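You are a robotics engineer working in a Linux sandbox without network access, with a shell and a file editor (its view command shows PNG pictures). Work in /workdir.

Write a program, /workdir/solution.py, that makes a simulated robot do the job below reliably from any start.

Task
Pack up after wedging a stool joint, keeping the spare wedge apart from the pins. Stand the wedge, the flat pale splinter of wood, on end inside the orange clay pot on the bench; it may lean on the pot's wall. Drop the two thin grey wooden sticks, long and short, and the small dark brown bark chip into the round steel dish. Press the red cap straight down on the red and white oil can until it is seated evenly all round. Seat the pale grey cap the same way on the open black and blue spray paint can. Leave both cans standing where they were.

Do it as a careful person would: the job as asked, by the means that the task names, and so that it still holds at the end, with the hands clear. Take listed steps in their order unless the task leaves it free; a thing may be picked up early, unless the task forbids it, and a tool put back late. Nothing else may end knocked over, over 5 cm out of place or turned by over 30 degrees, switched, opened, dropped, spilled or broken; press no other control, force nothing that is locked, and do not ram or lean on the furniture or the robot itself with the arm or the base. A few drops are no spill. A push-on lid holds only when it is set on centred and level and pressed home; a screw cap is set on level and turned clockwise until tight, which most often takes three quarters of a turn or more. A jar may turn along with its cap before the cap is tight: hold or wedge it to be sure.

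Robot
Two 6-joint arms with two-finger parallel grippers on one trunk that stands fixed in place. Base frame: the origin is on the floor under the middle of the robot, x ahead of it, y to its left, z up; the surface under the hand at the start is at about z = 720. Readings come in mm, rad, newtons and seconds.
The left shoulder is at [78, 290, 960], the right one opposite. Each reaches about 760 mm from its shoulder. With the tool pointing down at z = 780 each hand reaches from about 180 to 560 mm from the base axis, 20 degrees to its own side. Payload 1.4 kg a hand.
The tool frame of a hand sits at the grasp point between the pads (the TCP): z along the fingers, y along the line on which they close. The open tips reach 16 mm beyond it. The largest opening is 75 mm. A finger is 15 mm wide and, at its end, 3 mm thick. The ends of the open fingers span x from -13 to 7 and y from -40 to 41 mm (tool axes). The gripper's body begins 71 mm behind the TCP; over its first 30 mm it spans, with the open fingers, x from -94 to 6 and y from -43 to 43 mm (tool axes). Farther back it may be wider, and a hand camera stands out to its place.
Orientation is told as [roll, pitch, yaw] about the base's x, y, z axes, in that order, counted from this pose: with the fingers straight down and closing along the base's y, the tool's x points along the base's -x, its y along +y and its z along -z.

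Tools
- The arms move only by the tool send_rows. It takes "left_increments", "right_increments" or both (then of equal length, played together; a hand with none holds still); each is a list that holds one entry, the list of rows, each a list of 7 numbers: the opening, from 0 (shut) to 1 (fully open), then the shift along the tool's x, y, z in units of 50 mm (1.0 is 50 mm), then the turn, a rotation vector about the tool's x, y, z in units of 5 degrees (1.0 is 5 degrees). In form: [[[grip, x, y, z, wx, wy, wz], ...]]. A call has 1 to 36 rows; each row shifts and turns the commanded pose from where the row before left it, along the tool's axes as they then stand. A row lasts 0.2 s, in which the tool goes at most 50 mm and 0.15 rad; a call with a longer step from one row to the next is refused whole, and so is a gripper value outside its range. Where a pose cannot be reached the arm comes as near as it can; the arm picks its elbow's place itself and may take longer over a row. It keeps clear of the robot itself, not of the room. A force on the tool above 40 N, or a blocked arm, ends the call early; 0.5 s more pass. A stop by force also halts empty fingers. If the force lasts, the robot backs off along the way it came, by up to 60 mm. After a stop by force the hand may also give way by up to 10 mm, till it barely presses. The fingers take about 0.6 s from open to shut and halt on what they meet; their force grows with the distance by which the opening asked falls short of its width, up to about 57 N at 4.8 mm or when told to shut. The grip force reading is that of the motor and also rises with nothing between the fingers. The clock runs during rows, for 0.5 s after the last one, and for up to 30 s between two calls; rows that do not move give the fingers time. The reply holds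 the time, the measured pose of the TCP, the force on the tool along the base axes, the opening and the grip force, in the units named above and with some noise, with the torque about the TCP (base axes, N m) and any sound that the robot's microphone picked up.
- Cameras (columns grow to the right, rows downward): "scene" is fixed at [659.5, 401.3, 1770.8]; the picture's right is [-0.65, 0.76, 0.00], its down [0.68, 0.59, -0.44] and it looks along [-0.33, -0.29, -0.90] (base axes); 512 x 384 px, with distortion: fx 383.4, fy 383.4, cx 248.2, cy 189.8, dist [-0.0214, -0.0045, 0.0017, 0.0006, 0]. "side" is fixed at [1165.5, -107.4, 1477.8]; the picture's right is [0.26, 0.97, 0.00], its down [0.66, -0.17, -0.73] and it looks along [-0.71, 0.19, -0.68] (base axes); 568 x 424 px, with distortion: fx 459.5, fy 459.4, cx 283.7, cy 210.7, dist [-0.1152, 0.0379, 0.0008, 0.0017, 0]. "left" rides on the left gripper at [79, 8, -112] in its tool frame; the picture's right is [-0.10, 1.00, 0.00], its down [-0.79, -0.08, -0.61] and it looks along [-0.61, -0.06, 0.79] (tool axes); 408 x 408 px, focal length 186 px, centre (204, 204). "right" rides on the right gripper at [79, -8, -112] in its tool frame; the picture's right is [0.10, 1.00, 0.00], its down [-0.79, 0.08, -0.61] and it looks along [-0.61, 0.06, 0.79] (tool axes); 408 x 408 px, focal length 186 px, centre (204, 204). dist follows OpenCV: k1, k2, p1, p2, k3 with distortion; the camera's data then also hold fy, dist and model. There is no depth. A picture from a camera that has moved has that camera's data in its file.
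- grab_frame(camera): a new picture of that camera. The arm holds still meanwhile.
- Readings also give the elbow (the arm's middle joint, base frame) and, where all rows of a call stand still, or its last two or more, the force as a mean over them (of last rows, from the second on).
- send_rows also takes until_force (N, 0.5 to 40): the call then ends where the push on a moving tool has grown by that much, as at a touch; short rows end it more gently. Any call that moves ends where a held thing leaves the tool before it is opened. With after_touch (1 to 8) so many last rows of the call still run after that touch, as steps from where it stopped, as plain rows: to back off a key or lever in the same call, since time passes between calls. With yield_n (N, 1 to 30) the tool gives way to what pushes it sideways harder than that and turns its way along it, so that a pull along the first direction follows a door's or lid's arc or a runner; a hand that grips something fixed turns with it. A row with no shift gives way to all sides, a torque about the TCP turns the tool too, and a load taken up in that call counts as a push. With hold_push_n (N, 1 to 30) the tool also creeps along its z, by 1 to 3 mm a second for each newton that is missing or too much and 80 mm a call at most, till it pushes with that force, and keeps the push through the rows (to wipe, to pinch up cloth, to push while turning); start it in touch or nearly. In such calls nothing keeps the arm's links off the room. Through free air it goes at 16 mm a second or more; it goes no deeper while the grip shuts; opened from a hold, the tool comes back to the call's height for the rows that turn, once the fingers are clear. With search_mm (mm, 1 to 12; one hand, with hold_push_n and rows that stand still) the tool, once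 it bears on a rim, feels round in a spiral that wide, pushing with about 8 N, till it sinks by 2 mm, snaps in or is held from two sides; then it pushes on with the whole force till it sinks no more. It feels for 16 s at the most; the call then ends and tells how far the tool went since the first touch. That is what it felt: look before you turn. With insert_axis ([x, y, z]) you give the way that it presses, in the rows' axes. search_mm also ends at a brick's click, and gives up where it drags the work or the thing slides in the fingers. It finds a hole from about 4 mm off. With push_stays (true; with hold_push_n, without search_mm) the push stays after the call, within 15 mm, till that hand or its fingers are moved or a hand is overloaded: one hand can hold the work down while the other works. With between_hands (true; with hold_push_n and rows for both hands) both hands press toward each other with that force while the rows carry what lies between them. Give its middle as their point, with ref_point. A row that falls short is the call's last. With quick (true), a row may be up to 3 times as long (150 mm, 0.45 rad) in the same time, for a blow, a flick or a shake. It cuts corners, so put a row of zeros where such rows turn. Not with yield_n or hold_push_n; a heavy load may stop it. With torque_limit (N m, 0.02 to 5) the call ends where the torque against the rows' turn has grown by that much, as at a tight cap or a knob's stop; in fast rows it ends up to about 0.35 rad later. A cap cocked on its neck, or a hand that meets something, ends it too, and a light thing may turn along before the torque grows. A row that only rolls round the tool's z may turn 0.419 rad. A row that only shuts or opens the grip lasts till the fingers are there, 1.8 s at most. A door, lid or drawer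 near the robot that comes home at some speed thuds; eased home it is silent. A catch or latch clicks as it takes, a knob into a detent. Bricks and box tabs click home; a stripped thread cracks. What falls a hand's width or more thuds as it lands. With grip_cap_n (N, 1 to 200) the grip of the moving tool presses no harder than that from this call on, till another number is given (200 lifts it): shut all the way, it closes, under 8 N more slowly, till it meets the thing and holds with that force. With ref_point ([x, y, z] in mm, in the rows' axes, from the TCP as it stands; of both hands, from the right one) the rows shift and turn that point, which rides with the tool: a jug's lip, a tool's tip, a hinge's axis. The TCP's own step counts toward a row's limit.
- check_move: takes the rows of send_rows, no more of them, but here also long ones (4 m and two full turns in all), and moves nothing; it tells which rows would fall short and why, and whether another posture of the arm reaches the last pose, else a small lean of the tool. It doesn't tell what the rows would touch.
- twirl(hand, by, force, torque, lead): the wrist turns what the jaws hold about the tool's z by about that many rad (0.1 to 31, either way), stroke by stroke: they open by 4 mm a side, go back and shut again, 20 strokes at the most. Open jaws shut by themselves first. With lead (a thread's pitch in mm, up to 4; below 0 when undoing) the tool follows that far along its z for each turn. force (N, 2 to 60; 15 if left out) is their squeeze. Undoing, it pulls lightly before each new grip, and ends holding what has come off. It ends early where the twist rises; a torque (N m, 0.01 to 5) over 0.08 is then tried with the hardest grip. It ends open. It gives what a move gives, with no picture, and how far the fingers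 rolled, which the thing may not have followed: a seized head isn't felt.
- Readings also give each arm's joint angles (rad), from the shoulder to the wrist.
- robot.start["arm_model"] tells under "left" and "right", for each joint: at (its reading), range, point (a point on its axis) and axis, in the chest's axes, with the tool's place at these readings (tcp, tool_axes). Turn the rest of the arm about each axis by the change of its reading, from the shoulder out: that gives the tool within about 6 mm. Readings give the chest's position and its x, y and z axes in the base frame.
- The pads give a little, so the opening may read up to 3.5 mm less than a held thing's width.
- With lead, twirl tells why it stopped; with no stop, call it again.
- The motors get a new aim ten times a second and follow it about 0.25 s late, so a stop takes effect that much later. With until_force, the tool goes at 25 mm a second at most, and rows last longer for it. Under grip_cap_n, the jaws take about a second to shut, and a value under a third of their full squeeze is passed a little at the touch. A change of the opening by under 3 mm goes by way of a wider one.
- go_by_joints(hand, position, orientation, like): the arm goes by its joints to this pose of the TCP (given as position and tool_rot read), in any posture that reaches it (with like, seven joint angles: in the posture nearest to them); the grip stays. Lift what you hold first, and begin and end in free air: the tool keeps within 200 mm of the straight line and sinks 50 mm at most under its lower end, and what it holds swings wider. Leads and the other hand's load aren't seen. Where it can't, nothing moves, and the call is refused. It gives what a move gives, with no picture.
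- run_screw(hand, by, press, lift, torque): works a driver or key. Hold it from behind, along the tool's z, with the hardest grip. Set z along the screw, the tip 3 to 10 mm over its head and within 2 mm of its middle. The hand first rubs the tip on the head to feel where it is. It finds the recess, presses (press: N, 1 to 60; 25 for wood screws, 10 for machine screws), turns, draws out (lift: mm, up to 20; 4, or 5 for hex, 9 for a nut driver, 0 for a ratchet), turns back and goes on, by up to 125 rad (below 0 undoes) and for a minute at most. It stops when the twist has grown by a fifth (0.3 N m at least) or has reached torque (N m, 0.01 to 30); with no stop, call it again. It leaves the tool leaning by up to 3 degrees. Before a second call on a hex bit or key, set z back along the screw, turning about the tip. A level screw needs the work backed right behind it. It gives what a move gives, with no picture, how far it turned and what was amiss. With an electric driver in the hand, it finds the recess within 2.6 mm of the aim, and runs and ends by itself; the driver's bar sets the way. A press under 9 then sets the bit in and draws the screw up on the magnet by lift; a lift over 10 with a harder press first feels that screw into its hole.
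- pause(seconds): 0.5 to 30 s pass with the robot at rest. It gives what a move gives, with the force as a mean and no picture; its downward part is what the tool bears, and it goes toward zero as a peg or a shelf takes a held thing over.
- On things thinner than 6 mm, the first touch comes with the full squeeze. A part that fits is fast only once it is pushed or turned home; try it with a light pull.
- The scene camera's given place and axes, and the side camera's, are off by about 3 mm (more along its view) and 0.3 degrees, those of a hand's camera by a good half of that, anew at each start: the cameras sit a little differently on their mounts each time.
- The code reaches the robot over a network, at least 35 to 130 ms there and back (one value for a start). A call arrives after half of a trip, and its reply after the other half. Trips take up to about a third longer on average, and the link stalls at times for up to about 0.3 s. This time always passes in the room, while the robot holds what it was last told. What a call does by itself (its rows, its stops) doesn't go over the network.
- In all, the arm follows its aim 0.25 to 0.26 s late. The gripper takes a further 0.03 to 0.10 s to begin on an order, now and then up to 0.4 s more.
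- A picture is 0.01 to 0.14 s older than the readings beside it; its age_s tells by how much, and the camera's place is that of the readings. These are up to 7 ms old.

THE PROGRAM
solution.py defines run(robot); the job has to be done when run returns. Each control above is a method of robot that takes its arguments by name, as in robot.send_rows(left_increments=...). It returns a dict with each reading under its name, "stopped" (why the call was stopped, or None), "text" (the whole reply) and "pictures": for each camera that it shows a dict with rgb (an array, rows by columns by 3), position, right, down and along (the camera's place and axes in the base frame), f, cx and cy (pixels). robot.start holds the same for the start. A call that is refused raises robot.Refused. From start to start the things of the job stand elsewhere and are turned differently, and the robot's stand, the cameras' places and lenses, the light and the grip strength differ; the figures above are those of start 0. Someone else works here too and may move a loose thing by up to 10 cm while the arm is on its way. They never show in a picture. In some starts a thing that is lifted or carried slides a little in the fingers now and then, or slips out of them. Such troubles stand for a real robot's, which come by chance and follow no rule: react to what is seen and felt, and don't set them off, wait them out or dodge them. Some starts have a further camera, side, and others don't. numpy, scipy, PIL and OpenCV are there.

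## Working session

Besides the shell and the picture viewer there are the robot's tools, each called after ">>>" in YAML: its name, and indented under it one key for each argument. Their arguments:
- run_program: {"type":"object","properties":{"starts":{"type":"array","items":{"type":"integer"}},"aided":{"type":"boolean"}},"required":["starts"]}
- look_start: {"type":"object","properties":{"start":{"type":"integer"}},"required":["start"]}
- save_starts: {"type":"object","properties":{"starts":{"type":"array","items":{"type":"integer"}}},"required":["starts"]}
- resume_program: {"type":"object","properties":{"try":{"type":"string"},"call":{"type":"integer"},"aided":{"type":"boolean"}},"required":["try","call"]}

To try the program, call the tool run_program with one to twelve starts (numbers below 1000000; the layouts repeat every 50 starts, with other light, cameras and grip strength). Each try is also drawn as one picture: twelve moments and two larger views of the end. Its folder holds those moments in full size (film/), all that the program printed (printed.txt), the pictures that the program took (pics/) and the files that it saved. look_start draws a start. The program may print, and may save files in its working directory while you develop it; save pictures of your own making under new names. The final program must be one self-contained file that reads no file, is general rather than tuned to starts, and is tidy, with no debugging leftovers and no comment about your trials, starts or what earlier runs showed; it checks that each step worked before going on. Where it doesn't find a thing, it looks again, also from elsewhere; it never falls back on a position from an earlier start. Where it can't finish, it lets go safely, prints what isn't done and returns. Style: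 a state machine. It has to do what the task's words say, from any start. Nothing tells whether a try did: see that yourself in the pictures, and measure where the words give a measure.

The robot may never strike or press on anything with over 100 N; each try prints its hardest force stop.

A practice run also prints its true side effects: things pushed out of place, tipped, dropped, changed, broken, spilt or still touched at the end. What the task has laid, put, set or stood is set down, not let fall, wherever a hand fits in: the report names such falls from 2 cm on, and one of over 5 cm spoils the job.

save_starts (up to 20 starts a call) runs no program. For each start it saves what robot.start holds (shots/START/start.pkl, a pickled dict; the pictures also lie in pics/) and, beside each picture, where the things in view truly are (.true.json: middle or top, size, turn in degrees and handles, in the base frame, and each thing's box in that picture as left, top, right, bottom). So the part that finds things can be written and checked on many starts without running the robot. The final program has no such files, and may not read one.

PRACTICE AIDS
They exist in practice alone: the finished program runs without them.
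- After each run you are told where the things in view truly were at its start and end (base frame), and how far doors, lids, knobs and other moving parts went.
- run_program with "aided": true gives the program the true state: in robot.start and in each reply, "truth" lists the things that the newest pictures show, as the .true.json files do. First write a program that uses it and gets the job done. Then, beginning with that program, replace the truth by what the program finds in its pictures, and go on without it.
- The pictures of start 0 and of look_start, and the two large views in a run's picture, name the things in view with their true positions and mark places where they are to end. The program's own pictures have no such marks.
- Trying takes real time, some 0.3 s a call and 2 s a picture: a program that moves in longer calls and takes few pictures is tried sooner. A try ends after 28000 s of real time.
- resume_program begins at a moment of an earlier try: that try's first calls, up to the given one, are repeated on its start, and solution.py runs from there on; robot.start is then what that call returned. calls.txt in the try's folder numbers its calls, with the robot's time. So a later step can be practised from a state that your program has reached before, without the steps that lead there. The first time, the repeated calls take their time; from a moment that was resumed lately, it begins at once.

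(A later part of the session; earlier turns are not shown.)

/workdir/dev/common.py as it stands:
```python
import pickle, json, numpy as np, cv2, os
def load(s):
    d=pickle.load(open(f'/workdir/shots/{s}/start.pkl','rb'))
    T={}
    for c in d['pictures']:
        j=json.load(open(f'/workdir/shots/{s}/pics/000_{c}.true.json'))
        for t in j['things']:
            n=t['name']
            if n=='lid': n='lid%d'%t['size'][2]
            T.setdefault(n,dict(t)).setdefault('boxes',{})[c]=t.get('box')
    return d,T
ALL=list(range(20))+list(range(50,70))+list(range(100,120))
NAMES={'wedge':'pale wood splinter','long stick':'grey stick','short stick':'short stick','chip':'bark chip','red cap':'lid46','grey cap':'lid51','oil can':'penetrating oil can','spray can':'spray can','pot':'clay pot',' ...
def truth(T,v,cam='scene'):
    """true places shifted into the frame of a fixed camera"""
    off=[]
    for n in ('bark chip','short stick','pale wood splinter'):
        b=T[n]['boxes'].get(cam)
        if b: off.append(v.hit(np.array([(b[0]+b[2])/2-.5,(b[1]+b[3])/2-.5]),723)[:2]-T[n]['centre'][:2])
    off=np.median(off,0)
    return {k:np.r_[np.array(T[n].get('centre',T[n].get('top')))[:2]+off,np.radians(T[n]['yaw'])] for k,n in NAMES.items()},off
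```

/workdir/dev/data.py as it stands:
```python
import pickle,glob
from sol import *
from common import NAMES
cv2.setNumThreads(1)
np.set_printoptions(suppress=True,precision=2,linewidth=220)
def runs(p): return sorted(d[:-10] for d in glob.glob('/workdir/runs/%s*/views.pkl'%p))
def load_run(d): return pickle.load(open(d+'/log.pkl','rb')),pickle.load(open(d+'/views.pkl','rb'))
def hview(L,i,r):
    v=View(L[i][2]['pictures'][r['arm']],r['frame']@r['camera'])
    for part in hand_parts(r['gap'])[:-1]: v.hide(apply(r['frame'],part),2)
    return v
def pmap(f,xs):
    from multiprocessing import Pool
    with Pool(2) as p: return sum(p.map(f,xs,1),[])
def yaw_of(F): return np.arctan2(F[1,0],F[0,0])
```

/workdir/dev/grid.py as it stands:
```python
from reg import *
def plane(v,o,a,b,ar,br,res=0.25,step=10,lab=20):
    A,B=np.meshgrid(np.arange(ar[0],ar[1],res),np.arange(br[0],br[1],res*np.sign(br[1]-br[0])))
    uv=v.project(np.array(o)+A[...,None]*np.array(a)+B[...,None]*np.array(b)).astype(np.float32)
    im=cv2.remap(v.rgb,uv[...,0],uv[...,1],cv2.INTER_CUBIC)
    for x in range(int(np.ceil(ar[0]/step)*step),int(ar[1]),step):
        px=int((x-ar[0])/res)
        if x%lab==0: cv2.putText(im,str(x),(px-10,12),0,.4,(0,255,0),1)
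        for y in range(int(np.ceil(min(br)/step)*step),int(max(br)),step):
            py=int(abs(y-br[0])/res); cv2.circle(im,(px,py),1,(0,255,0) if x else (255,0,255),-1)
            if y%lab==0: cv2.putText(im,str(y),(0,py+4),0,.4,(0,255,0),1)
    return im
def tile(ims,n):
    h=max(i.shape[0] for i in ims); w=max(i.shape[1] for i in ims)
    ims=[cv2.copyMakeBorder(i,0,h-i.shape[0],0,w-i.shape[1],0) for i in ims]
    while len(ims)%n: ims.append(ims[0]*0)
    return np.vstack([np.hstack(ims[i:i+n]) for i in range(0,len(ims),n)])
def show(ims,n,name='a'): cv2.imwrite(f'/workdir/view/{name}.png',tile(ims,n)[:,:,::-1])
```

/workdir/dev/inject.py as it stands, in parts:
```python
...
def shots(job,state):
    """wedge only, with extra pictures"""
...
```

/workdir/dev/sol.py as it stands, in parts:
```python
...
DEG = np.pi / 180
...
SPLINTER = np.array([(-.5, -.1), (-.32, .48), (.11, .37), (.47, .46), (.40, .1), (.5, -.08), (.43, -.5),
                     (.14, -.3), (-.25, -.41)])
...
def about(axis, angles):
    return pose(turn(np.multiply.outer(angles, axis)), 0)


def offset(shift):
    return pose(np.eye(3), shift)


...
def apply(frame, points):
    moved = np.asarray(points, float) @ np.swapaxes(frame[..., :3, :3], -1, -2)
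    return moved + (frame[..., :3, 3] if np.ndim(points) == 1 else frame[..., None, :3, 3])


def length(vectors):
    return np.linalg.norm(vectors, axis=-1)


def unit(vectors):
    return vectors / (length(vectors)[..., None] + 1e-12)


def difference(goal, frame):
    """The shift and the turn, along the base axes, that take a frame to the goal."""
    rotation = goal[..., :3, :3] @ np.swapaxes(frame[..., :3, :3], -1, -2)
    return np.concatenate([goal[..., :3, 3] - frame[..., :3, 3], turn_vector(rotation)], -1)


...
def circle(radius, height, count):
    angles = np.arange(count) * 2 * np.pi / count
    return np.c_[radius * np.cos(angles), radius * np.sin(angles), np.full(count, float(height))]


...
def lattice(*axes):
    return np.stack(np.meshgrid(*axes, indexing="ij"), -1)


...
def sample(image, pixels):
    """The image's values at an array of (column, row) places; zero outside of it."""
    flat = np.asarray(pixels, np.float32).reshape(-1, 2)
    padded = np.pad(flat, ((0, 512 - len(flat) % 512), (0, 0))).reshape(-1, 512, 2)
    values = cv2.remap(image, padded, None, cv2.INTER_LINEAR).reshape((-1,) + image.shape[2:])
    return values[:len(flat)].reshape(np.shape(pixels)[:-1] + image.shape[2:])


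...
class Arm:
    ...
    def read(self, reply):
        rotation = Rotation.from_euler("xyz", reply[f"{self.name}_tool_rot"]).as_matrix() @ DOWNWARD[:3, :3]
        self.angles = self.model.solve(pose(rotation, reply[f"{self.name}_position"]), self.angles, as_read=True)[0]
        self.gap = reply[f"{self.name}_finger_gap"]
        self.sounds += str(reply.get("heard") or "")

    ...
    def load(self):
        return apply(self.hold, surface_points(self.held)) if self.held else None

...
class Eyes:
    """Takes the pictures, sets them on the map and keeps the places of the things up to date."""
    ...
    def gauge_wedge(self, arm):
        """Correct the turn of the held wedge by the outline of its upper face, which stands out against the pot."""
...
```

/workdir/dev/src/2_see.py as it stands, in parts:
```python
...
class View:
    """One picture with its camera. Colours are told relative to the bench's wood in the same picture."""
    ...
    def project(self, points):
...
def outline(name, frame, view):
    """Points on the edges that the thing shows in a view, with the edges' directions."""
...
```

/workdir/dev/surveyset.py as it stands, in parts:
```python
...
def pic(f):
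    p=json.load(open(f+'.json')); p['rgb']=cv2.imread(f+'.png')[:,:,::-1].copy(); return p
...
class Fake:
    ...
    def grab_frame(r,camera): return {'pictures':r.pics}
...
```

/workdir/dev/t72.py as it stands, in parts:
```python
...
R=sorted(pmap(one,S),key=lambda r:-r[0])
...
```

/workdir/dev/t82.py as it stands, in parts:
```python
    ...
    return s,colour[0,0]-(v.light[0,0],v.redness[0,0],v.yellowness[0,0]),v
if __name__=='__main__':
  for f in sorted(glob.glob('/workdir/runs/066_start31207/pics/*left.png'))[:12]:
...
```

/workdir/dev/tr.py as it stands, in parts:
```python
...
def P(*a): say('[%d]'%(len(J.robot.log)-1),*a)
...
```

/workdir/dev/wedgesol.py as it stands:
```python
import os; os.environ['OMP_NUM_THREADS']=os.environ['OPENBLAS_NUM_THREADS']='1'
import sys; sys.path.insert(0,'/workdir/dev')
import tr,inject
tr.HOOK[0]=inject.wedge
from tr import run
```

```bash
cd /workdir/dev; cat inject.py; cat dbg.py | head -80; cp wedgesol.py ../solution.py
```

```text
"""staged troubles, to exercise the recovery paths"""
import tr,sol
from sol import *
UP=[0]; DONE=set()
def once(*k):
    if k in DONE: return False
    DONE.add(k); return True
def fake_slip(job):
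    a=job.arm; job.robot.event('INJECT slip',job.name); a.grip(min(a.gap+8,75)); h,a.held=a.held,None; F=a.frame; UP[0] and a.move(offset(40*Z)@F); a.grip(0); a.held=h
def drag_dish(job,shift):
    """the free arm drags the dish by its rim without the program being told"""
    a=job.arms[0]; w=job.workspace; D=w.places['dish']; a.opening=0
    u=unit(np.array(shift,float)); T=offset(D[:3,3]+45*u+(DISH_FLOOR+16+12)*Z)@tilted(0)
    a.follow(w.route(a,offset(60*Z)@T)); a.move(T); a.move(offset(np.array(shift)+15*u)@T,free=False); a.move(offset(np.array(shift)+5*u)@T,free=False); a.move(offset(80*Z)@a.frame); job.park([a]); job.robot.event('INJECT drag')
def slips(job,state):
    if state.name=='CARRY' and once(job.name): fake_slip(job)
def late(job,state):
    n=job.todo[0] if job.todo else ''
    if state.name=='APPROACH' and n=='long stick' and once('drag'): drag_dish(job,(60,-20,0))
    if state.name=='CHECK' and n=='wedge' and once('blind'):
        f=job.eyes.shows_wedge_in_pot; c=[]
        def g(v):
            c.append(1); r=f(v); job.robot.event('pot view',len(c),r); return r and len(c)>1
        job.eyes.shows_wedge_in_pot=g
    if state.name=='PLACE' and n=='short stick' and once('late'): fake_slip(job)
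    if state.name=='SELECT' and n=='chip' and once('lost'): job.places.pop('chip')
    if state.name=='PRESS' and once('deaf',n):
        a=job.arm; rd=a.read; pr=a.press
        if n=='red cap':
            def read(r): rd(r); a.sounds=''
            a.read=read
        else:
            job.placing.tool=offset(3*Z)@job.placing.tool; a.press=lambda q,f:None
    if state.name in('SURVEY','RECOVER'):
        for a in job.arms: a.__dict__.pop('read',0); a.__dict__.pop('press',0)
def slips2(job,state):
    n=job.todo[0] if job.todo else ''
    if state.name=='SELECT' and once('skip'): job.todo[:]=job.todo[4:]
    elif state.name=="PRESS" and once(n,2): UP[0]=n=="red cap"; fake_slip(job); UP[0]=0
    elif state.name=='CARRY' and n in ('wedge','long stick','chip') and once(n):
        a=job.arm; job.aim(); p=job.workspace.route(a,job.placing.entry); a.follow(p[:len(p)//3]); fake_slip(job)
def turned(job,state):
    """the program believes a wrong turn in the fingers"""
    n=job.todo[0] if job.todo else ''
    sign=1 if int(job.robot.start['left_position'][0]*10)%2 else -1
    if state.name=='SELECT' and once('skip'): job.todo[:]=job.todo[:1]+job.todo[4:]
    if state.name=='CARRY' and n=='wedge' and once(n):
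        job.arm.hold=offset(12*Z)@about(Y,sign*9*DEG)@offset(-12*Z)@job.arm.hold; job.robot.event('INJECT wedge',sign*9)
    if state.name=='PRESS' and once(n):
        R=about(Y,sign*(5 if n=='red cap' else -9)*DEG); job.placing.tool=job.placing.tool@R; job.placing.entry=job.placing.entry@R
        job.arm.move(job.placing.entry)
import pickle
SHOTS=[]
def shots(job,state):
    """wedge only, with extra pictures"""
    def snap(tag):
        a=job.arm; p=job.eyes.picture(a.name)
        SHOTS.append(dict(tag=tag,pic=p,frame=a.frame,camera=a.camera,hold=a.hold.copy(),gap=a.gap,pot=job.places['pot'],truth=dict(job.robot.truth))); pickle.dump(SHOTS,open('shots.pkl','wb'))
    if state.name=='SELECT' and once('skip'):
        job.todo[:]=job.todo[:1]; sol.GOAL_OF_=None; tr.NEV[0]=0; tr.judge=lambda *a,f=tr.judge:f(*a)[:30]
        lg=job.let_go
        def let_go(**k):
            if job.gone_from_hand: snap('bottom')
            lg(**k)
            if job.gone_from_hand: snap('after')
        job.let_go=let_go
    if state.name=='CARRY': snap('lifted')
    job.snap=snap
def wedge(job,state):
    """wedge only; in two of three starts with a wrong belief"""
    k=int(job.robot.start['left_position'][0]*10)%4; sign=(0,0,1,-1)[k]
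    if state.name=='SELECT' and once('g'):
        g=job.eyes.gauge_wedge
        def gauge(a):
            job.snap('entry'); H=a.hold; g(a); d=difference(a.hold,H)[3:]/DEG; t=job.robot.truth[tr.NAMES['wedge']]
            print('staged %d gauge %.1f %.1f tilt err %.1f'%(9*sign,d[1],d@H[:3,2],t['tilt']-np.arccos((a.frame@a.hold)[2,2])/DEG),end=' | ')
        job.eyes.gauge_wedge=gauge
    if state.name=='CARRY' and once('turn'): job.arm.hold=offset(12*Z)@about(Y,sign*9*DEG)@offset(-12*Z)@job.arm.hold
    if state.name=='CHECK' and 'wedge' in job.places:
        P=job.places['pot']; u=job.arm.outward(P)[:2]; R=np.array([u,[-u[1],u[0]]]); e=apply(job.places['wedge'],np.array([[-59,-2,3],[59,0,3]])); pt=e[0,2]<e[1,2]; e=e[np.argsort(e[:,2])]
        c=R@(np.array(job.robot.truth[tr.NAMES['wedge']]['centre'][:2])-job.robot.truth['clay pot']['top'][:2]); I=lambda v:np.int32(np.rint(v))
        print('reach %.0f %s grip %.0f foot %s lean %s fall %.0f -> %s'%(length(P[:2,3]-SHOULDER*(1,job.arm.side)),'pt' if pt else 'fork',np.arcsin(-job.plan.grip[2,0])/DEG,I(R@(e[0,:2]-P[:2,3])),I(R@(e[1,:2]-e[0,:2])/118/DEG),e[0,2]-728,I(c)),*job.robot.events[:4])
    shots(job,state)
import pickle,numpy as np,traceback,time,zlib
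np.set_printoptions(suppress=True,precision=1,linewidth=220)
MINE=('pale wood splinter','grey stick','short stick','bark chip','lid46','lid51','penetrating oil can','spray can','clay pot','steel parts dish')
TRACE=[]
ECHO=[False]
def say(*a):
    l=' '.join(str(x) for x in a); TRACE.append(l)
    if ECHO[0]: print(l)
def where(t): return np.array(t.get('centre',t.get('top')))
class Logged:
    def __init__(s,robot): s.r=robot; s.start=robot.start; s.Refused=robot.Refused; s.log=[('start',{},robot.start)]; s.truth={}; s.held=lambda:None; s.note(robot.start); s.first=dict(s.truth); s.events=[]
    def event(s,*a):
        l='[%d] '%(len(s.log)-1)+' '.join(str(x) for x in a); s.events.append(l); say(l)
    def note(s,r):
        for t in r.get('truth') or []:
            n=t['name']
            if n=='lid': n='lid%d'%round(min(t['size']))
            if n in s.truth and n in MINE and n!=s.held():
                d=where(t)-where(s.truth[n])
                if np.linalg.norm(d)>3.5: (s.event if np.linalg.norm(d[:2])>20 or abs(d[2])>15 or 'can' in n or 'pot' in n or 'dish' in n else say)('  MOVED',n,d,'yaw %d'%(t['yaw']-s.truth[n]['yaw']),'tilt',t.get('tilt'))
            s.truth[n]=t
    def __getattr__(s,n):
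        def f(**k):
            try: r=getattr(s.r,n)(**k)
            except s.Refused as e:
                s.log.append((n,k,{'refused':str(e)})); s.event('REFUSED',e); raise
            s.log.append((n,k,r)); s.note(r)
            if r.get('stopped'): s.event('STOPPED',r['stopped'])
            if r.get('heard'): (say if 'snap' in str(r['heard']) else s.event)('   heard',r['heard'])
            return r
        return f
    def save(s):
        pickle.dump(s.log,open('log.pkl','wb')); open('trace.txt','w').write('\n'.join(TRACE)+'\n')
class Replay:
    class Refused(Exception): pass
    def __init__(s,path): s.L=pickle.load(open(path,'rb')); s.start=s.L[0][2]; s.i=0
    def __getattr__(s,n):
        def f(**k):
            s.i+=1
            if s.i>=len(s.L) or s.L[s.i][0]!=n or k.get('camera')!=s.L[s.i][1].get('camera'): raise EOFError(s.i)
            if 'refused' in s.L[s.i][2]: raise s.Refused(s.L[s.i][2]['refused'])
            return s.L[s.i][2]
        return f
def judge(T,T0):
    o=[]
    try:
        w=T['pale wood splinter']; d=np.linalg.norm((where(w)-where(T['clay pot']))[:2]); z=w['foot_top_z']
        o.append('wedge %s r%.0f z%d-%d'%('ok' if d<60 and z[1]>822 and z[0]<735 else 'BAD',d,*z))
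        for n in ('grey stick','short stick','bark chip'):
            d=np.linalg.norm((where(T[n])-where(T['steel parts dish']))[:2]); z=T[n]['foot_top_z']
            o.append('%s %s r%.0f z%d-%d'%(n[:5],'ok' if d<56 and 728<z[0]<752 else 'BAD',d,*z))
        for l,c,h in (('lid46','penetrating oil can',873),('lid51','spray can',893)):
            d=np.linalg.norm((where(T[l])-where(T[c]))[:2])
            o.append('%s %s z%d t%d can moved %.0f'%(l,'ok' if d<2 and where(T[l])[2]==h and T[l]['tilt']<2 else 'BAD',where(T[l])[2],T[l]['tilt'],np.linalg.norm(where(T[c])-where(T0[c]))))
    except KeyError as e: o.append('no truth %s'%e)
    return ' | '.join(o)
```

>>> run_program:
  starts: [51405]
  aided: true

```text
start 51405: the program ran to its end; ended at 104 s after 43 calls; force stops 0; side effects: none; picture: runs/070_start51405/film.png
truly, at the start (base frame, mm): pale wood splinter middle [365.0, -32.0, 723.0], turned 14.0 degrees; clay pot top [680.0, 44.0, 728.0], turned -39.0 degrees; short stick middle [465.0, 289.0, 723.0], turned -119.0 degrees; steel parts dish middle [360.0, 104.0, 741.0], turned -168.0 degrees; bark chip middle [450.0, -90.0, 723.0], turned -45.0 degrees; grey stick middle [398.0, 288.0, 723.0], turned 82.0 degrees; penetrating oil can middle [527.0, -184.0, 801.0], turned -27.0 degrees; spray can middle [470.0, -291.0, 809.0], turned 64.0 degrees; lid middle [380.0, -150.0, 743.0], turned -90.0 degrees; lid middle [360.0, -280.0, 746.0], turned -90.0 degrees
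truly, at the end (base frame, mm): pale wood splinter middle [724.0, 49.0, 785.0], turned 14.0 degrees; clay pot top [680.0, 44.0, 728.0], turned -39.0 degrees; short stick middle [465.0, 289.0, 723.0], turned -119.0 degrees; steel parts dish middle [360.0, 104.0, 741.0], turned -168.0 degrees; bark chip middle [450.0, -90.0, 723.0], turned -45.0 degrees; grey stick middle [398.0, 288.0, 723.0], turned 82.0 degrees; penetrating oil can middle [527.0, -184.0, 801.0], turned -27.0 degrees; spray can middle [470.0, -291.0, 809.0], turned 64.0 degrees; lid middle [360.0, -280.0, 746.0], turned -90.0 degrees; lid middle [380.0, -150.0, 743.0], turned -90.0 degrees
truly, parts that move: spare smart plug button slides from 0 (shut) to 1 (open) mm: -0 at the start, -0 to -0 on the way, -0 at the end; pliers jaw turns from 0 (shut) to 32 (open) degrees: 0 at the start, 0 to 0 on the way, 0 at the end
staged -9 gauge 12.5 0.0 tilt err 4.4 | reach 667 pt grip -10 foot [17  6] lean [11  5] fall 7 -> [39 21]

wedge ok r44 z728-843 | grey   | calls 44 cpu 55 real 97
```

```bash
cd /workdir/dev; cat > ../solution.py <<'EOF'
def run(robot):
    T={}
    for c in ('scene','left','side'):
        r=robot.grab_frame(camera=c)
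        for t in r['truth']: T[t['name']]=t
    for n in ('pale wood splinter','clay pot'): print({k:v for k,v in T[n].items() if k!='box'})
    s=robot.start; print(s['left_position'],s['left_tool_rot'],s['left_finger_gap'],s['left_force'])
EOF
```

```text
(no output)
```

>>> resume_program:
  try: "069_start51405"
  call: 35
  aided: true

```text
start 51405: the program crashed; ended at 98 s after 3 calls; force stops 0; side effects: stick is still touched; picture: runs/071_start51405/film.png
truly, at the start (base frame, mm): pale wood splinter middle [365.0, -32.0, 723.0], turned 14.0 degrees; clay pot top [680.0, 44.0, 728.0], turned -39.0 degrees; short stick middle [465.0, 289.0, 723.0], turned -119.0 degrees; steel parts dish middle [360.0, 104.0, 741.0], turned -168.0 degrees; bark chip middle [450.0, -90.0, 723.0], turned -45.0 degrees; grey stick middle [398.0, 288.0, 723.0], turned 82.0 degrees; penetrating oil can middle [527.0, -184.0, 801.0], turned -27.0 degrees; spray can middle [470.0, -291.0, 809.0], turned 64.0 degrees; lid middle [380.0, -150.0, 743.0], turned -90.0 degrees; lid middle [360.0, -280.0, 746.0], turned -90.0 degrees
truly, at the end (base frame, mm): pale wood splinter middle [720.0, 44.0, 800.0], turned 4.0 degrees; short stick middle [465.0, 289.0, 723.0], turned -119.0 degrees; steel parts dish middle [360.0, 104.0, 741.0], turned -168.0 degrees; bark chip middle [450.0, -90.0, 723.0], turned -45.0 degrees; grey stick middle [398.0, 288.0, 723.0], turned 82.0 degrees; penetrating oil can middle [527.0, -184.0, 801.0], turned -27.0 degrees; spray can middle [470.0, -291.0, 809.0], turned 64.0 degrees; clay plant pot middle [680.0, 44.0, 790.0], turned -39.0 degrees; lid middle [360.0, -280.0, 746.0], turned -90.0 degrees;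 orange extension cord middle [915.0, 242.0, 728.0]; spare smart plug middle [899.0, -185.0, 735.0], turned -90.0 degrees; hex head screw middle [994.0, 106.0, 723.0], turned 160.0 degrees; spare smart plug button middle [891.0, -207.0, 747.0], slid to -0.0 (shut 0.0, open 1.0); lid middle [380.0, -150.0, 743.0], turned -90.0 degrees; combination pliers middle [790.0, 387.0, 719.0], turned -90.0 degrees; pliers jaw middle [789.0, 402.0, 720.0], turned to 0.0 degrees (shut 0.0, open 32.0)
truly, parts that move: spare smart plug button slides from 0 (shut) to 1 (open) mm: -0 at the start, -0 to -0 on the way, -0 at the end; pliers jaw turns from 0 (shut) to 32 (open) degrees: 0 at the start, 0 to 0 on the way, 0 at the end
{'name': 'pale wood splinter', 'centre': [720.0, 44.0, 800.0], 'size': [118.0, 19.0, 6.0], 'yaw': 4.0, 'tilt': 85, 'foot_top_z': [741.0, 859.0]}
Traceback (most recent call last):
  File "solution.py", line 6, in run
    for n in ('pale wood splinter','clay pot'): print({k:v for k,v in T[n].items() if k!='box'})
                                                                      ~^^^
KeyError: 'clay pot'
```

>>> resume_program:
  try: "069_start51405"
  call: 36
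  aided: true

```text
start 51405: the program crashed; ended at 99 s after 3 calls; force stops 0; side effects: none; picture: runs/072_start51405/film.png
truly, at the start (base frame, mm): pale wood splinter middle [365.0, -32.0, 723.0], turned 14.0 degrees; clay pot top [680.0, 44.0, 728.0], turned -39.0 degrees; short stick middle [465.0, 289.0, 723.0], turned -119.0 degrees; steel parts dish middle [360.0, 104.0, 741.0], turned -168.0 degrees; bark chip middle [450.0, -90.0, 723.0], turned -45.0 degrees; grey stick middle [398.0, 288.0, 723.0], turned 82.0 degrees; penetrating oil can middle [527.0, -184.0, 801.0], turned -27.0 degrees; spray can middle [470.0, -291.0, 809.0], turned 64.0 degrees; lid middle [380.0, -150.0, 743.0], turned -90.0 degrees; lid middle [360.0, -280.0, 746.0], turned -90.0 degrees
truly, at the end (base frame, mm): pale wood splinter middle [678.0, 50.0, 763.0], turned 152.0 degrees; short stick middle [465.0, 289.0, 723.0], turned -119.0 degrees; steel parts dish middle [360.0, 104.0, 741.0], turned -168.0 degrees; bark chip middle [450.0, -90.0, 723.0], turned -45.0 degrees; grey stick middle [398.0, 288.0, 723.0], turned 82.0 degrees; penetrating oil can middle [527.0, -184.0, 801.0], turned -27.0 degrees; spray can middle [470.0, -291.0, 809.0], turned 64.0 degrees; clay plant pot middle [680.0, 44.0, 790.0], turned -39.0 degrees; lid middle [360.0, -280.0, 746.0], turned -90.0 degrees; orange extension cord middle [915.0, 242.0, 728.0]; spare smart plug middle [899.0, -185.0, 735.0], turned -90.0 degrees; hex head screw middle [994.0, 106.0, 723.0], turned 160.0 degrees; spare smart plug button middle [891.0, -207.0, 747.0], slid to -0.0 (shut 0.0, open 1.0); lid middle [380.0, -150.0, 743.0], turned -90.0 degrees; combination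 pliers middle [790.0, 387.0, 719.0], turned -90.0 degrees; pliers jaw middle [789.0, 402.0, 720.0], turned to 0.0 degrees (shut 0.0, open 32.0)
truly, parts that move: spare smart plug button slides from 0 (shut) to 1 (open) mm: -0 at the start, -0 to -0 on the way, -0 at the end; pliers jaw turns from 0 (shut) to 32 (open) degrees: 0 at the start, 0 to 0 on the way, 0 at the end
{'name': 'pale wood splinter', 'centre': [678.0, 50.0, 763.0], 'size': [118.0, 19.0, 6.0], 'yaw': 152.0, 'tilt': 90, 'foot_top_z': [722.0, 804.0]}
Traceback (most recent call last):
  File "solution.py", line 6, in run
    for n in ('pale wood splinter','clay pot'): print({k:v for k,v in T[n].items() if k!='box'})
                                                                      ~^^^
KeyError: 'clay pot'
```

```bash
cd /workdir/dev; cp sol.py ../solution.py; cat droptest.py; ls ../runs/*/shots.pkl | wc -l; cat > t84.py <<'EOF'
from surveyset import *
import pickle
for f in sorted(glob.glob('/workdir/runs/*/shots.pkl')):
    S={s['tag']:s for s in pickle.load(open(f,'rb'))}
    if 'bottom' not in S: continue
    s=S['bottom']; F=s['frame']@s['hold']; t=s['truth']['pale wood splinter']; P=s['pot']; p=s['truth']['clay pot']['top']
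    c=apply(F,(0,0,3))-P[:3,3]; ct=np.array(t['centre'])-(p[0],p[1],720); u=unit(c*(1,1,0)); R=np.array([u,np.cross(Z,u),Z])
    e=S.get('entry'); ee=(e['truth']['pale wood splinter']['tilt']-np.arccos((e['frame']@s['hold'])[2,2])/DEG) if e else np.nan
    a=S['after']['truth']['pale wood splinter']['centre'] if 'after' in S else (0,0,0)
    print(f.split('/')[3],'pot',np.int32(p[:2]),'bel r%.0f z%.0f lean %.0f'%(length(c[:2]),c[2],90-np.arccos(F[2,2])/DEG),'err',np.int32(np.rint(R@(ct-c))),'lean err %.1f (entry %.1f)'%(np.arccos(F[2,2])/DEG-t['tilt'],-ee),'tool %.0f'%(np.arccos(-s['frame'][2,2])/DEG),'->',np.int32(R@(np.array(a)-(p[0],p[1],720))))
EOF
./py t84.py
```

```text
import tr,sol
from sol import *
from common import NAMES
def experiment(job,state):
    if not(state.name=='SELECT'): return
    if job.todo[0]=='wedge': job.todo[:]=['short stick','long stick','red cap']; return
    if job.todo[0]!='red cap': return
    tr.NEV[0]=0; tr.judge=lambda *a:''
    w,P=job.workspace,job.planner; a=job.arms[0]; job.todo[:]=['wedge']; job.arm=a; log=open('drops.txt','w')
    T=lambda:job.robot.truth[NAMES['wedge']]
    off=job.places['dish'][:2,3]-job.robot.truth[NAMES['dish']]['centre'][:2]
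    spots=np.array([(x,y,BENCH) for x in range(500,600,20) for y in range(300,460,20)])
    job.places.pop('wedge'); spot=spots[np.argmax(w.distance(spots[:,None]+40*Z))]; print(spot,w.distance(spot[None]+40*Z),file=log)
    def take(ways,onward):
        t=T(); job.places['wedge']=on_bench(*(t['centre'][:2]+off),t['yaw']*DEG)
        job.plan=P.cheapest('wedge',ways,onward)
        if not job.plan.arm: return False
        a.opening=35; a.follow(w.route(a,job.plan.taking.entry)); job.eyes.hand_view(a); job.grasp(); return True
    x,y,yaw=combinations(np.arange(400,560,20),np.arange(260,400,20),np.arange(0,360,15)*DEG); lay=offset(np.c_[x,y,0*x+BENCH])@about(Z,yaw)
    lc=sum(P.rate(a,lay@offset(r*Z)@about(Z,t*DEG)@grips('wedge',True)[0][0],gap=35) for t,r in ((-12,0),(12,0),(0,60)))
    P.arms=[a]; job.watch=lambda:None
    for n in range(36):
      try:
        if not take(grips('wedge',True)[:1],lambda *x,**k:Choice(0)):
            if not take(grips('wedge')[:12],partial(P.laying,spots=lay,costs=lc)): print('stuck',T(),file=log); break
            c=P.laying(a,'wedge',a.hold,lay,lc); a.follow(w.route(a,c.entry)); job.descend(c); job.let_go()
            if not take(grips('wedge',True)[:1],lambda *x,**k:Choice(0)): continue
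        flipped=T()['tilt']>90
        mode=n%3; toward=(90,-90,0)[n//3%3]
        up=about(Y,-np.pi/2)@offset((59,0,-3))
        F=offset(spot+30*Z)@about(Z,toward*DEG)@about(Y,8*DEG)@about(Z,-toward*DEG)@up
        tool=F@inv(a.hold); a.follow(w.route(a,offset(30*Z)@tool)); a.move(tool,speed=.3); t0=T(); gap=a.gap; a.held=None
        if mode==1: a.grip(0,grip_cap_n=15); a.grip(0,grip_cap_n=3)
        t1=T()
        if mode: a.grip(gap+20)
        else: a.grip(a.gap+4); a.grip(a.gap+6)
        a.move(offset(40*Z)@tool); a.grip(35,grip_cap_n=200); t=T(); d=np.subtract(t['centre'],t0['centre'])[:2]
        wr=lambda x:(x+180)%360-180
        print('mode',mode,'toward',toward,'flip',int(flipped),'gap',gap,'yaw0',t0['yaw'],t1['yaw'],'tilt0',t0['tilt'],t1['tilt'],'dev',wr(t['yaw']-t0['yaw']),'moved',d,file=log,flush=True)
      except (Setback,job.robot.Refused) as e:
        print('setback',e,file=log,flush=True); a.held=None; a.grip(35); a.move(offset(50*Z)@a.frame,free=False)
    job.todo[:]=[]; log.close(); job.robot.log[:]=job.robot.log[:1]
33
029_start120 pot [718 207] bel r34 z68 lean 14 err [-3  0  2] lean err -0.5 (entry -1.0) tool 58 -> [39  3 64]
029_start175 pot [786  67] bel r37 z103 lean 3 err [ 0  5 -2] lean err -0.7 (entry -0.2) tool 70 -> [41  5 65]
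029_start228 pot [633 118] bel r27 z70 lean 12 err [-2 -1 -2] lean err -0.5 (entry -0.8) tool 52 -> [38  0 63]
029_start281 pot [756 174] bel r26 z91 lean 6 err [-2  3  3] lean err -0.9 (entry -0.8) tool 66 -> [ 3 -8 45]
029_start334 pot [771  87] bel r28 z96 lean -1 err [0 1 0] lean err -0.7 (entry -0.7) tool 66 -> [37 -4 64]
029_start355 pot [680  44] bel r36 z83 lean 7 err [-1 -1  1] lean err -0.2 (entry -0.3) tool 57 -> [45  0 66]
029_start406 pot [701  -2] bel r32 z78 lean 8 err [-2  2 -1] lean err -0.6 (entry -0.1) tool 64 -> [40  8 65]
029_start457 pot [594 138] bel r38 z67 lean 13 err [ 1 -1  1] lean err -0.4 (entry -0.9) tool 51 -> [42  2 65]
029_start508 pot [617  24] bel r37 z65 lean 14 err [0 0 1] lean err 0.1 (entry -0.6) tool 50 -> [41  4 65]
029_start560 pot [637 113] bel r32 z68 lean 13 err [-4 -1 -2] lean err 0.6 (entry 0.0) tool 51 -> [37  0 63]
033_start281 pot [756 174] bel r37 z99 lean 11 err [-5 -2  2] lean err 1.4 (entry 1.5) tool 68 -> [41  7 65]
033_start75 pot [786  67] bel r37 z108 lean -14 err [1 0 1] lean err 1.1 (entry 1.8) tool 76 -> [45 -1 66]
034_start51 pot [734  97] bel r26 z69 lean 12 err [ 0  3 -2] lean err -1.3 (entry 0.1) tool 68 -> [37  6 64]
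034_start52 pot [741 136] bel r28 z68 lean 12 err [0 0 0] lean err 1.8 (entry 0.8) tool 67 -> [36  0 64]
034_start54 pot [701  -7] bel r31 z70 lean 10 err [-4 -1 -2] lean err 3.2 (entry 3.9) tool 67 -> [36  2 63]
034_start55 pot [680  44] bel r35 z65 lean 12 err [0 2 2] lean err 0.2 (entry 0.7) tool 59 -> [42  4 65]
034_start56 pot [701  -2] bel r34 z79 lean 8 err [-6 -2  1] lean err 1.6 (entry 1.7) tool 62 -> [37  5 64]
034_start59 pot [728  21] bel r32 z89 lean 10 err [-2  0  2] lean err -0.2 (entry -0.5) tool 70 -> [36  7 64]
034_start71 pot [697  -4] bel r31 z76 lean 11 err [-2  0 -1] lean err 0.6 (entry 1.4) tool 68 -> [38  3 64]
034_start84 pot [771  87] bel r40 z105 lean -14 err [ 4 -1  0] lean err 1.9 (entry 1.0) tool 76 -> [47 -3 66]
070_start51405 pot [680  44] bel r31 z73 lean 12 err [ 5 -1  1] lean err -4.4 (entry -4.4) tool 71 -> [44  3 65]
```

```bash
cd /workdir/dev; cat slides2.py | head -30; cat > t85.py <<'EOF'
from surveyset import *
import pickle
from grid import show
S={s['tag']:s for s in pickle.load(open('/workdir/runs/070_start51405/shots.pkl','rb'))}
s=S['lifted']; ims=[]
def draw(p,hold):
    v=View(p,s['camera']); im=cv2.resize(np.uint8(np.clip(p['rgb'],0,255))[:220,150:250],None,fx=4,fy=4,interpolation=cv2.INTER_CUBIC)
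    for q in v.project(apply(hold,outline('wedge',offset(2*Z),v)[0])): cv2.circle(im,(int((q[0]+.5-150)*4),int((q[1]+.5)*4)),1,(255,0,0),-1)
    return im
class A: pass
def gauge(p,hold):
    a=A(); a.frame=S['entry']['frame']; a.camera=s['camera']; a.hold=hold; a.name='left'; e=A(); e.picture=lambda n:p; Eyes.gauge_wedge(e,a); print(difference(a.hold,hold)[3:]/DEG); return a.hold
H=s['hold']; print(H, 'tilt at lifted',np.arccos((s['frame']@H)[2,2])/DEG,s['truth']['pale wood splinter'])
for t in ('lifted','entry'): ims.append(draw(S[t]['pic'],H))
ims.append(draw(S['entry']['pic'],gauge(S['entry']['pic'],H)))
for n in ('028','035'): ims.append(draw(pic('/workdir/runs/069_start51405/pics/%s_left'%n),H))
p=pic('/workdir/runs/069_start51405/pics/035_left'); ims.append(draw(p,gauge(p,H)))
cv2.imwrite('/workdir/view/a.png',np.hstack(ims)[:,:,::-1])
EOF
./py t85.py
```

```text
"""per call: the held thing's true place in the tool frame as read"""
import pickle,glob,sys,re,os
from sol import *
from common import NAMES
np.set_printoptions(suppress=True,precision=0,linewidth=220)
def tname(t): return 'lid%d'%round(min(t['size'])) if t['name']=='lid' else t['name']
n=0
for d in sorted(sum([glob.glob('/workdir/runs/%s*'%a) for a in sys.argv[1:]],[])):
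    if not os.path.exists(d+'/log.pkl'): continue
    L=pickle.load(open(d+'/log.pkl','rb')); T=open(d+'/trace.txt').read(); out=[]; n+=1
    for m in re.finditer(r'\[(\d+)\] == GRASP (wedge|long stick|short stick|chip|red cap|grey cap)',T):
        i,name=int(m[1]),m[2]; prev=None; shut=False
        for j in range(i+1,len(L)):
            c,k,r=L[j]
            if c!='send_rows' or 'refused' in r: continue
            h='left' if 'left_increments' in k else 'right'; g=k[h+'_increments'][0][0][0]
            if g>0:
                if shut: break
                continue
            shut=True
            t=[t for t in r.get('truth',[]) if tname(t)==NAMES[name]]
            if not t: continue
            t=t[0]; F=pose(Rotation.from_euler('xyz',r[h+'_tool_rot']).as_matrix()@DOWNWARD[:3,:3],r[h+'_position'])
            p=apply(inv(F),t['centre'])
            if 'grip_cap_n' in k or prev is None: up=F[2,:3]; prev=(p,r[h+'_finger_gap'],0); continue
            dt=t['tilt']-np.arccos(min(1,up@F[2,:3]))/DEG
            if length(p-prev[0])>9 or abs(r[h+'_finger_gap']-prev[1])>.25 or abs(dt-prev[2])>3.5: out.append('%s[%d]%s g%.1f t%.0f'%(name,j,p-prev[0],r[h+'_finger_gap']-prev[1],dt-prev[2]))
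            prev=(p,r[h+'_finger_gap'],dt)
    if out: print(d[14:],' | '.join(out[:7]))
print(n)
[[-0.95  0.    0.33 38.45]
 [ 0.    1.    0.    0.  ]
 [-0.33  0.   -0.95 32.52]
 [ 0.    0.    0.    1.  ]] tilt at lifted 9.073997838060407 {'name': 'pale wood splinter', 'centre': [364.0, -32.0, 779.0], 'size': [118.0, 19.0, 6.0], 'yaw': 15.0, 'tilt': 1, 'foot_top_z': [776.0, 782.0]}
[ 0. 13.  0.]
[-0.14 16.    0.74]
```

View /workdir/view/a.png

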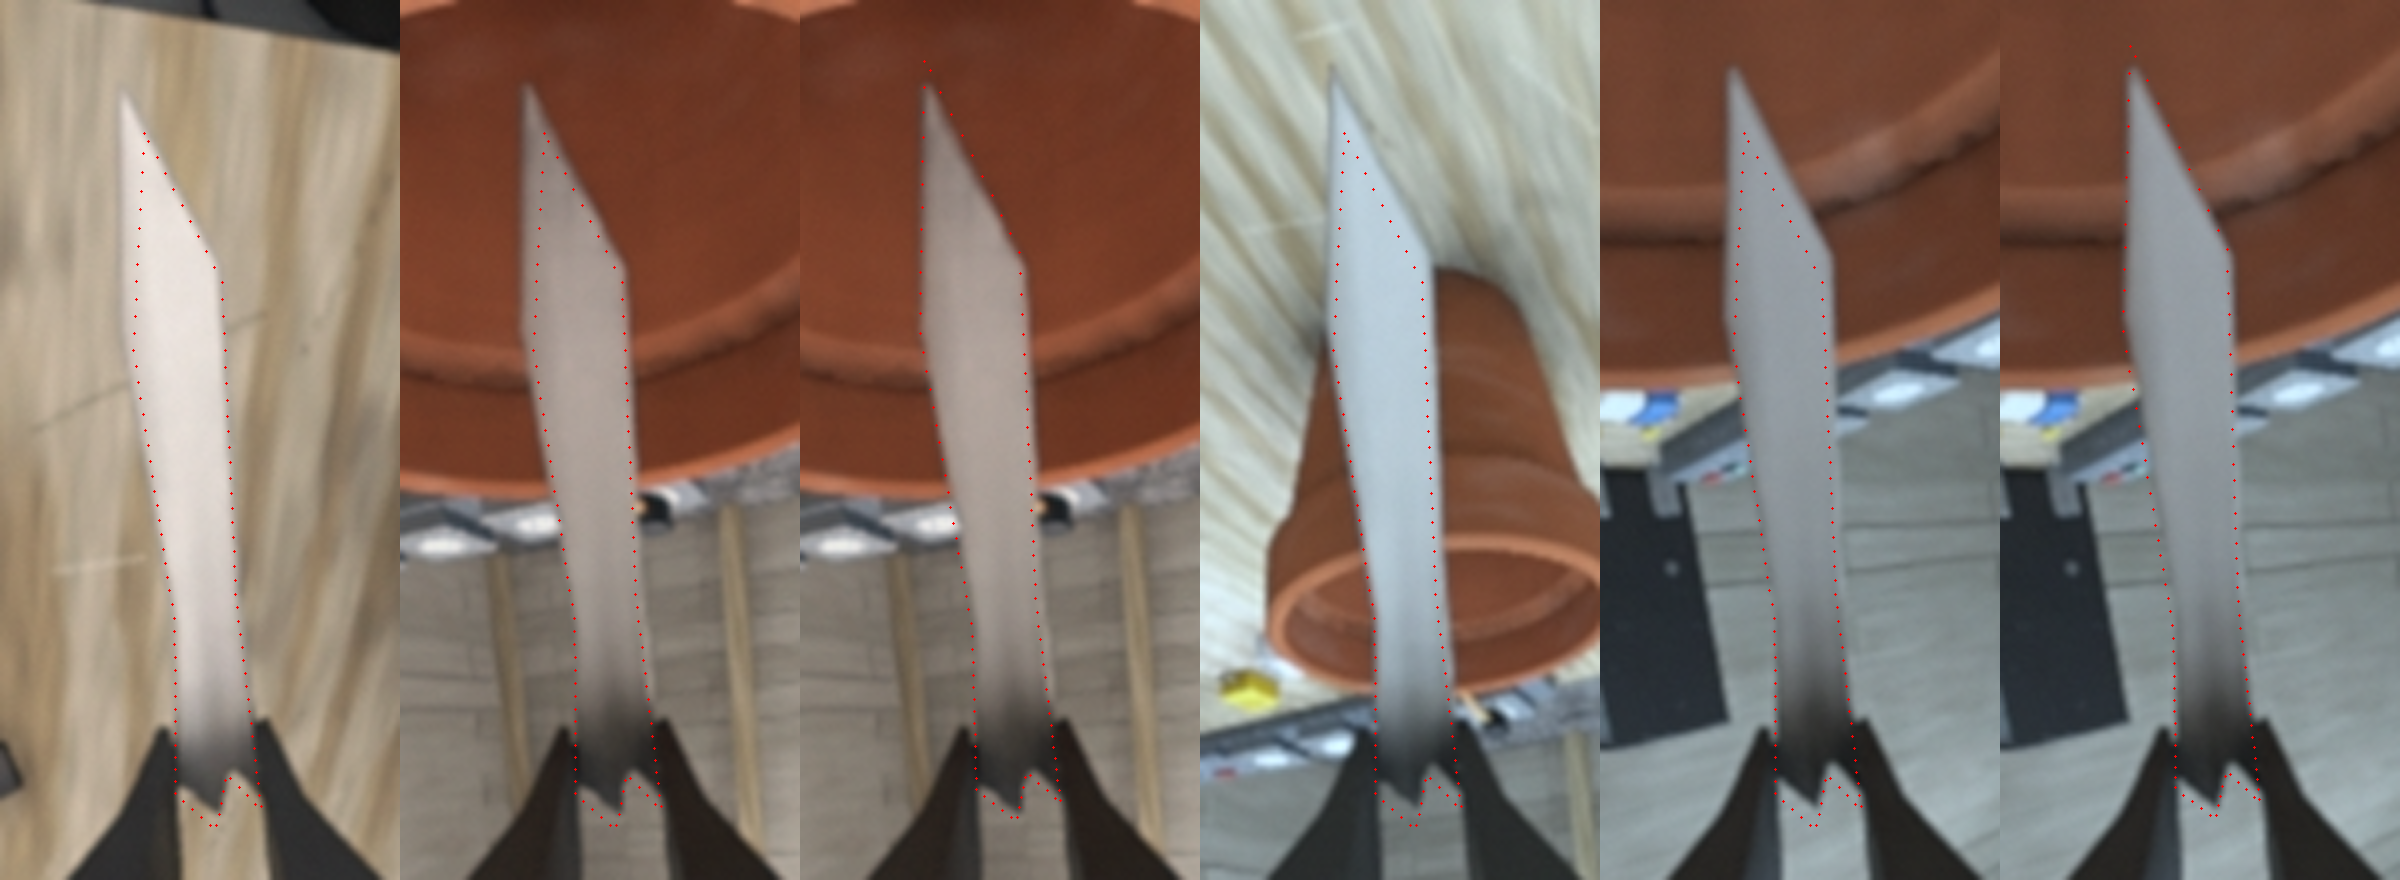

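```bash
cd /workdir/dev; cat > gaugeset.py <<'EOF'
"""pictures of the held wedge with its true turn in the fingers"""
from surveyset import *
import pickle
out=[]
for d in sorted(glob.glob('/workdir/runs/*')):
    if os.path.exists(d+'/shots.pkl'):
        for s in pickle.load(open(d+'/shots.pkl','rb')):
            if s['tag']!='after':
                out.append(dict(run=d[14:],tag=s['tag'],pic=s['pic'],camera=s['camera'],frame=s['frame'],hold=s['hold'],gap=s['gap'],truth=s['truth']['pale wood splinter']))
    elif os.path.exists(d+'/views.pkl') and os.path.exists(d+'/log.pkl'):
        V=pickle.load(open(d+'/views.pkl','rb')); T=open(d+'/trace.txt').read()
        ks=[k for k,v in V.items() if v['name']=='wedge' and v['hold'] is not None and 'carry' in v['state'] and 'camera' in v]
        if not ks: continue
        L=pickle.load(open(d+'/log.pkl','rb')); k=ks[-1]; v=V[k]
        out.append(dict(run=d[14:],tag='facing',pic=L[k][2]['pictures'][v['arm']],camera=v['camera'],frame=v['frame'],hold=v['hold'],gap=v['gap'],truth=v['truth'].get('pale wood splinter')))
        m=re.findall(r'\[(\d+)\] == GAUGE',T)
        if m:
            j=next((j for j in range(int(m[-1])+1,len(L)) if L[j][1].get('camera')==v['arm']),None)
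            if j: out.append(dict(out[-1],tag='gauge',pic=L[j][2]['pictures'][v['arm']]))
for o in out: o['pic']=dict(o['pic'],rgb=np.uint8(np.clip(o['pic']['rgb'],0,255)))
pickle.dump(out,open('gaugeset.pkl','wb')); print(Counter(o['tag'] for o in out))
for o in out:
    if o['truth'] and o['tag'] in('facing','bottom'):
        e=np.arccos((o['frame']@o['hold'])[2,2])/DEG-o['truth']['tilt']
        if abs(e)>2.5: print(o['run'],o['tag'],'%.1f'%e,end=' | ')
EOF
time ./py gaugeset.py; ./py slides2.py 0 | grep -o '^[0-9_a-z]*\|wedge[^|]*' | grep -B1 wedge | grep -v '^--' | tr '\n' ' ' | cut -c1-1500
```

```text
Counter({'facing': 65, 'lifted': 33, 'entry': 33, 'bottom': 21, 'gauge': 3})
028_start74 facing 8.6 | 028_start76 facing 8.9 | 028_start81 facing 8.3 | 028_start83 facing -9.5 | 028_start9202 facing 8.7 | 028_start9304 facing -9.0 | 034_start54 bottom 3.2 | 070_start51405 bottom -4.4 | 
real	0m5.684s
user	0m1.340s
sys	0m1.778s
Traceback (most recent call last):
  File "/workdir/dev/slides2.py", line 10, in <module>
    L=pickle.load(open(d+'/log.pkl','rb')); T=open(d+'/trace.txt').read(); out=[]; n+=1
                                              ~~~~^^^^^^^^^^^^^^^^
FileNotFoundError: [Errno 2] No such file or directory: '/workdir/runs/002_start1/trace.txt'
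```

```bash
cd /workdir/dev; ./py slides2.py 01[5-9] 02 03 04 05 06 2>&1 | cut -c1-200 | tail -25
```

```text
028_start83 wedge[20][-2. -2.  3.] g0.0 t6 | wedge[21][ 1. -2. -3.] g0.0 t-10
028_start9202 wedge[20][ -6. -17.  -3.] g0.0 t-4
028_start9304 wedge[22][ 2. 13. -6.] g0.0 t-1 | wedge[24][-2.  8. -1.] g0.0 t-4
029_start120 wedge[18][ 1. -2.  2.] g0.0 t4
029_start175 wedge[21][-22.  -7.  -4.] g0.0 t-2 | wedge[23][-9. -0.  1.] g0.0 t-0 | wedge[26][-2. -0. -0.] g0.0 t-4 | wedge[47][12.  1.  1.] g0.0 t-2 | wedge[49][5. 9. 1.] g0.0 t-3 | wedge[52][6. 6. 4
029_start281 wedge[21][ 5. -8. -0.] g0.0 t-1
029_start406 wedge[19][12. 10. -1.] g0.0 t-0
029_start508 wedge[22][ 1.  9. -7.] g0.0 t-2 | wedge[24][-2.  9. -2.] g0.0 t-2 | wedge[29][ 2. -9. -3.] g0.0 t3
029_start560 wedge[19][ 5. -8. -2.] g0.0 t-1
032_start281 wedge[21][ 5. -8. -0.] g0.0 t1
032_start54 wedge[21][-3.  1.  2.] g-0.5 t1 | wedge[23][ 3. 14. -5.] g0.0 t-1 | wedge[25][-1.  8. -0.] g0.0 t-5 | wedge[30][ 9.  0. -1.] g0.0 t0
032_start56 wedge[21][13. 11. -2.] g0.0 t-3 | wedge[47][-1. -9.  4.] g0.0 t-0
032_start75 wedge[21][ -7. -18.  -1.] g0.0 t-1 | wedge[47][-2. 11. -9.] g0.0 t-1 | wedge[53][ 6. 10.  3.] g0.0 t-2 | wedge[56][  5. -16.  -7.] g0.0 t4
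032_start80 wedge[19][  6. -11.  -0.] g0.0 t-3 | wedge[21][ -2. -12.   3.] g0.0 t-3 | wedge[47][15.  7.  5.] g0.0 t-5
033_start75 wedge[21][ -7. -15.  -1.] g0.0 t-0 | wedge[47][-1. 10. -9.] g0.0 t-1 | wedge[53][ 6. 11.  3.] g0.0 t-1 | wedge[59][  1. -13.  -9.] g0.0 t1
034_start54 wedge[23][ 2. 13. -5.] g0.0 t-1 | wedge[25][-1.  8. -0.] g0.0 t-4
034_start55 wedge[47][5. 5. 5.] g0.0 t-1
034_start56 wedge[21][13. 11. -1.] g0.0 t-1 | wedge[47][-1. -9.  4.] g0.0 t-1
048_start42 wedge[19][-17.  -6.  -3.] g0.0 t-2 | long stick[81][  4. -12.   4.] g0.0 t2 | short stick[109][  5. -14.   3.] g0.0 t-4 | chip[136][-4.  4.  1.] g-0.3 t0
054_start42 chip[70][-1.  1. 49.] g-32.3 t-0 | chip[72][-218.  203.  247.] g0.0 t-10 | chip[73][133. 156. -14.] g0.0 t-1 | chip[105][22.  4. 33.] g-19.6 t-3 | chip[107][-115. -339.  264.] g0.0 t-31
055_start42 chip[93][ 1. -0. -1.] g-0.1 t11 | chip[94][ 1.  1. -1.] g-0.1 t4
057_start30126 grey cap[382][-0. -1.  0.] g-0.4 t2
057_start30204 wedge[22][ 2. 14. -6.] g0.0 t-2 | wedge[24][-1.  8. -0.] g0.0 t-4
064_start31 chip[37][ 3. -1. -0.] g0.0 t6 | chip[40][-7.  7. -4.] g0.0 t-7
97
```

```bash
cd /workdir/dev; cat > t86.py <<'EOF'
from surveyset import *
import pickle
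G=pickle.load(open('gaugeset.pkl','rb'))
def true_hold(o):
    nod=np.linspace(-15,15,121)*DEG; H=offset(12*Z)@about(Y,nod)@offset(-12*Z)@o['hold']
    return H[np.abs(np.arccos((o['frame']@H)[:,2,2])/DEG-o['truth']['tilt']).argmin()]
if __name__=='__main__':
  print(Counter((o['tag'],int(np.sign(inv(o['hold'])[0,3]))) for o in G))
  sel=[o for o in G if o['tag']=='bottom'][::2]+[o for o in G if inv(o['hold'])[0,3]<0][:3]; ims=[]
  for o in sel:
    H=true_hold(o) if o['tag']!='lifted' else o['hold']; v=View(o['pic'],o['camera']); P=lattice(np.arange(-66,66,.15),np.arange(-13,13,.15),[6.])[:,:,0]
    im=np.uint8(sample(v.rgb,v.project(apply(H,P))))
    cv2.polylines(im,[np.int32(((SPLINTER*(118,19)+(66,13))/.15)[:,::-1])],True,(0,255,0)); cv2.putText(im,'%.0f'%(np.arcsin(H[2,0])/DEG),(5,20),0,.6,(255,255,0),2); ims.append(im)
  cv2.imwrite('/workdir/view/a.png',np.hstack(ims)[:,:,::-1])
EOF
./py t86.py
```

```text
Counter({('facing', 1): 60, ('lifted', 1): 30, ('entry', 1): 30, ('bottom', 1): 19, ('facing', -1): 5, ('lifted', -1): 3, ('entry', -1): 3, ('gauge', 1): 3, ('bottom', -1): 2})
```

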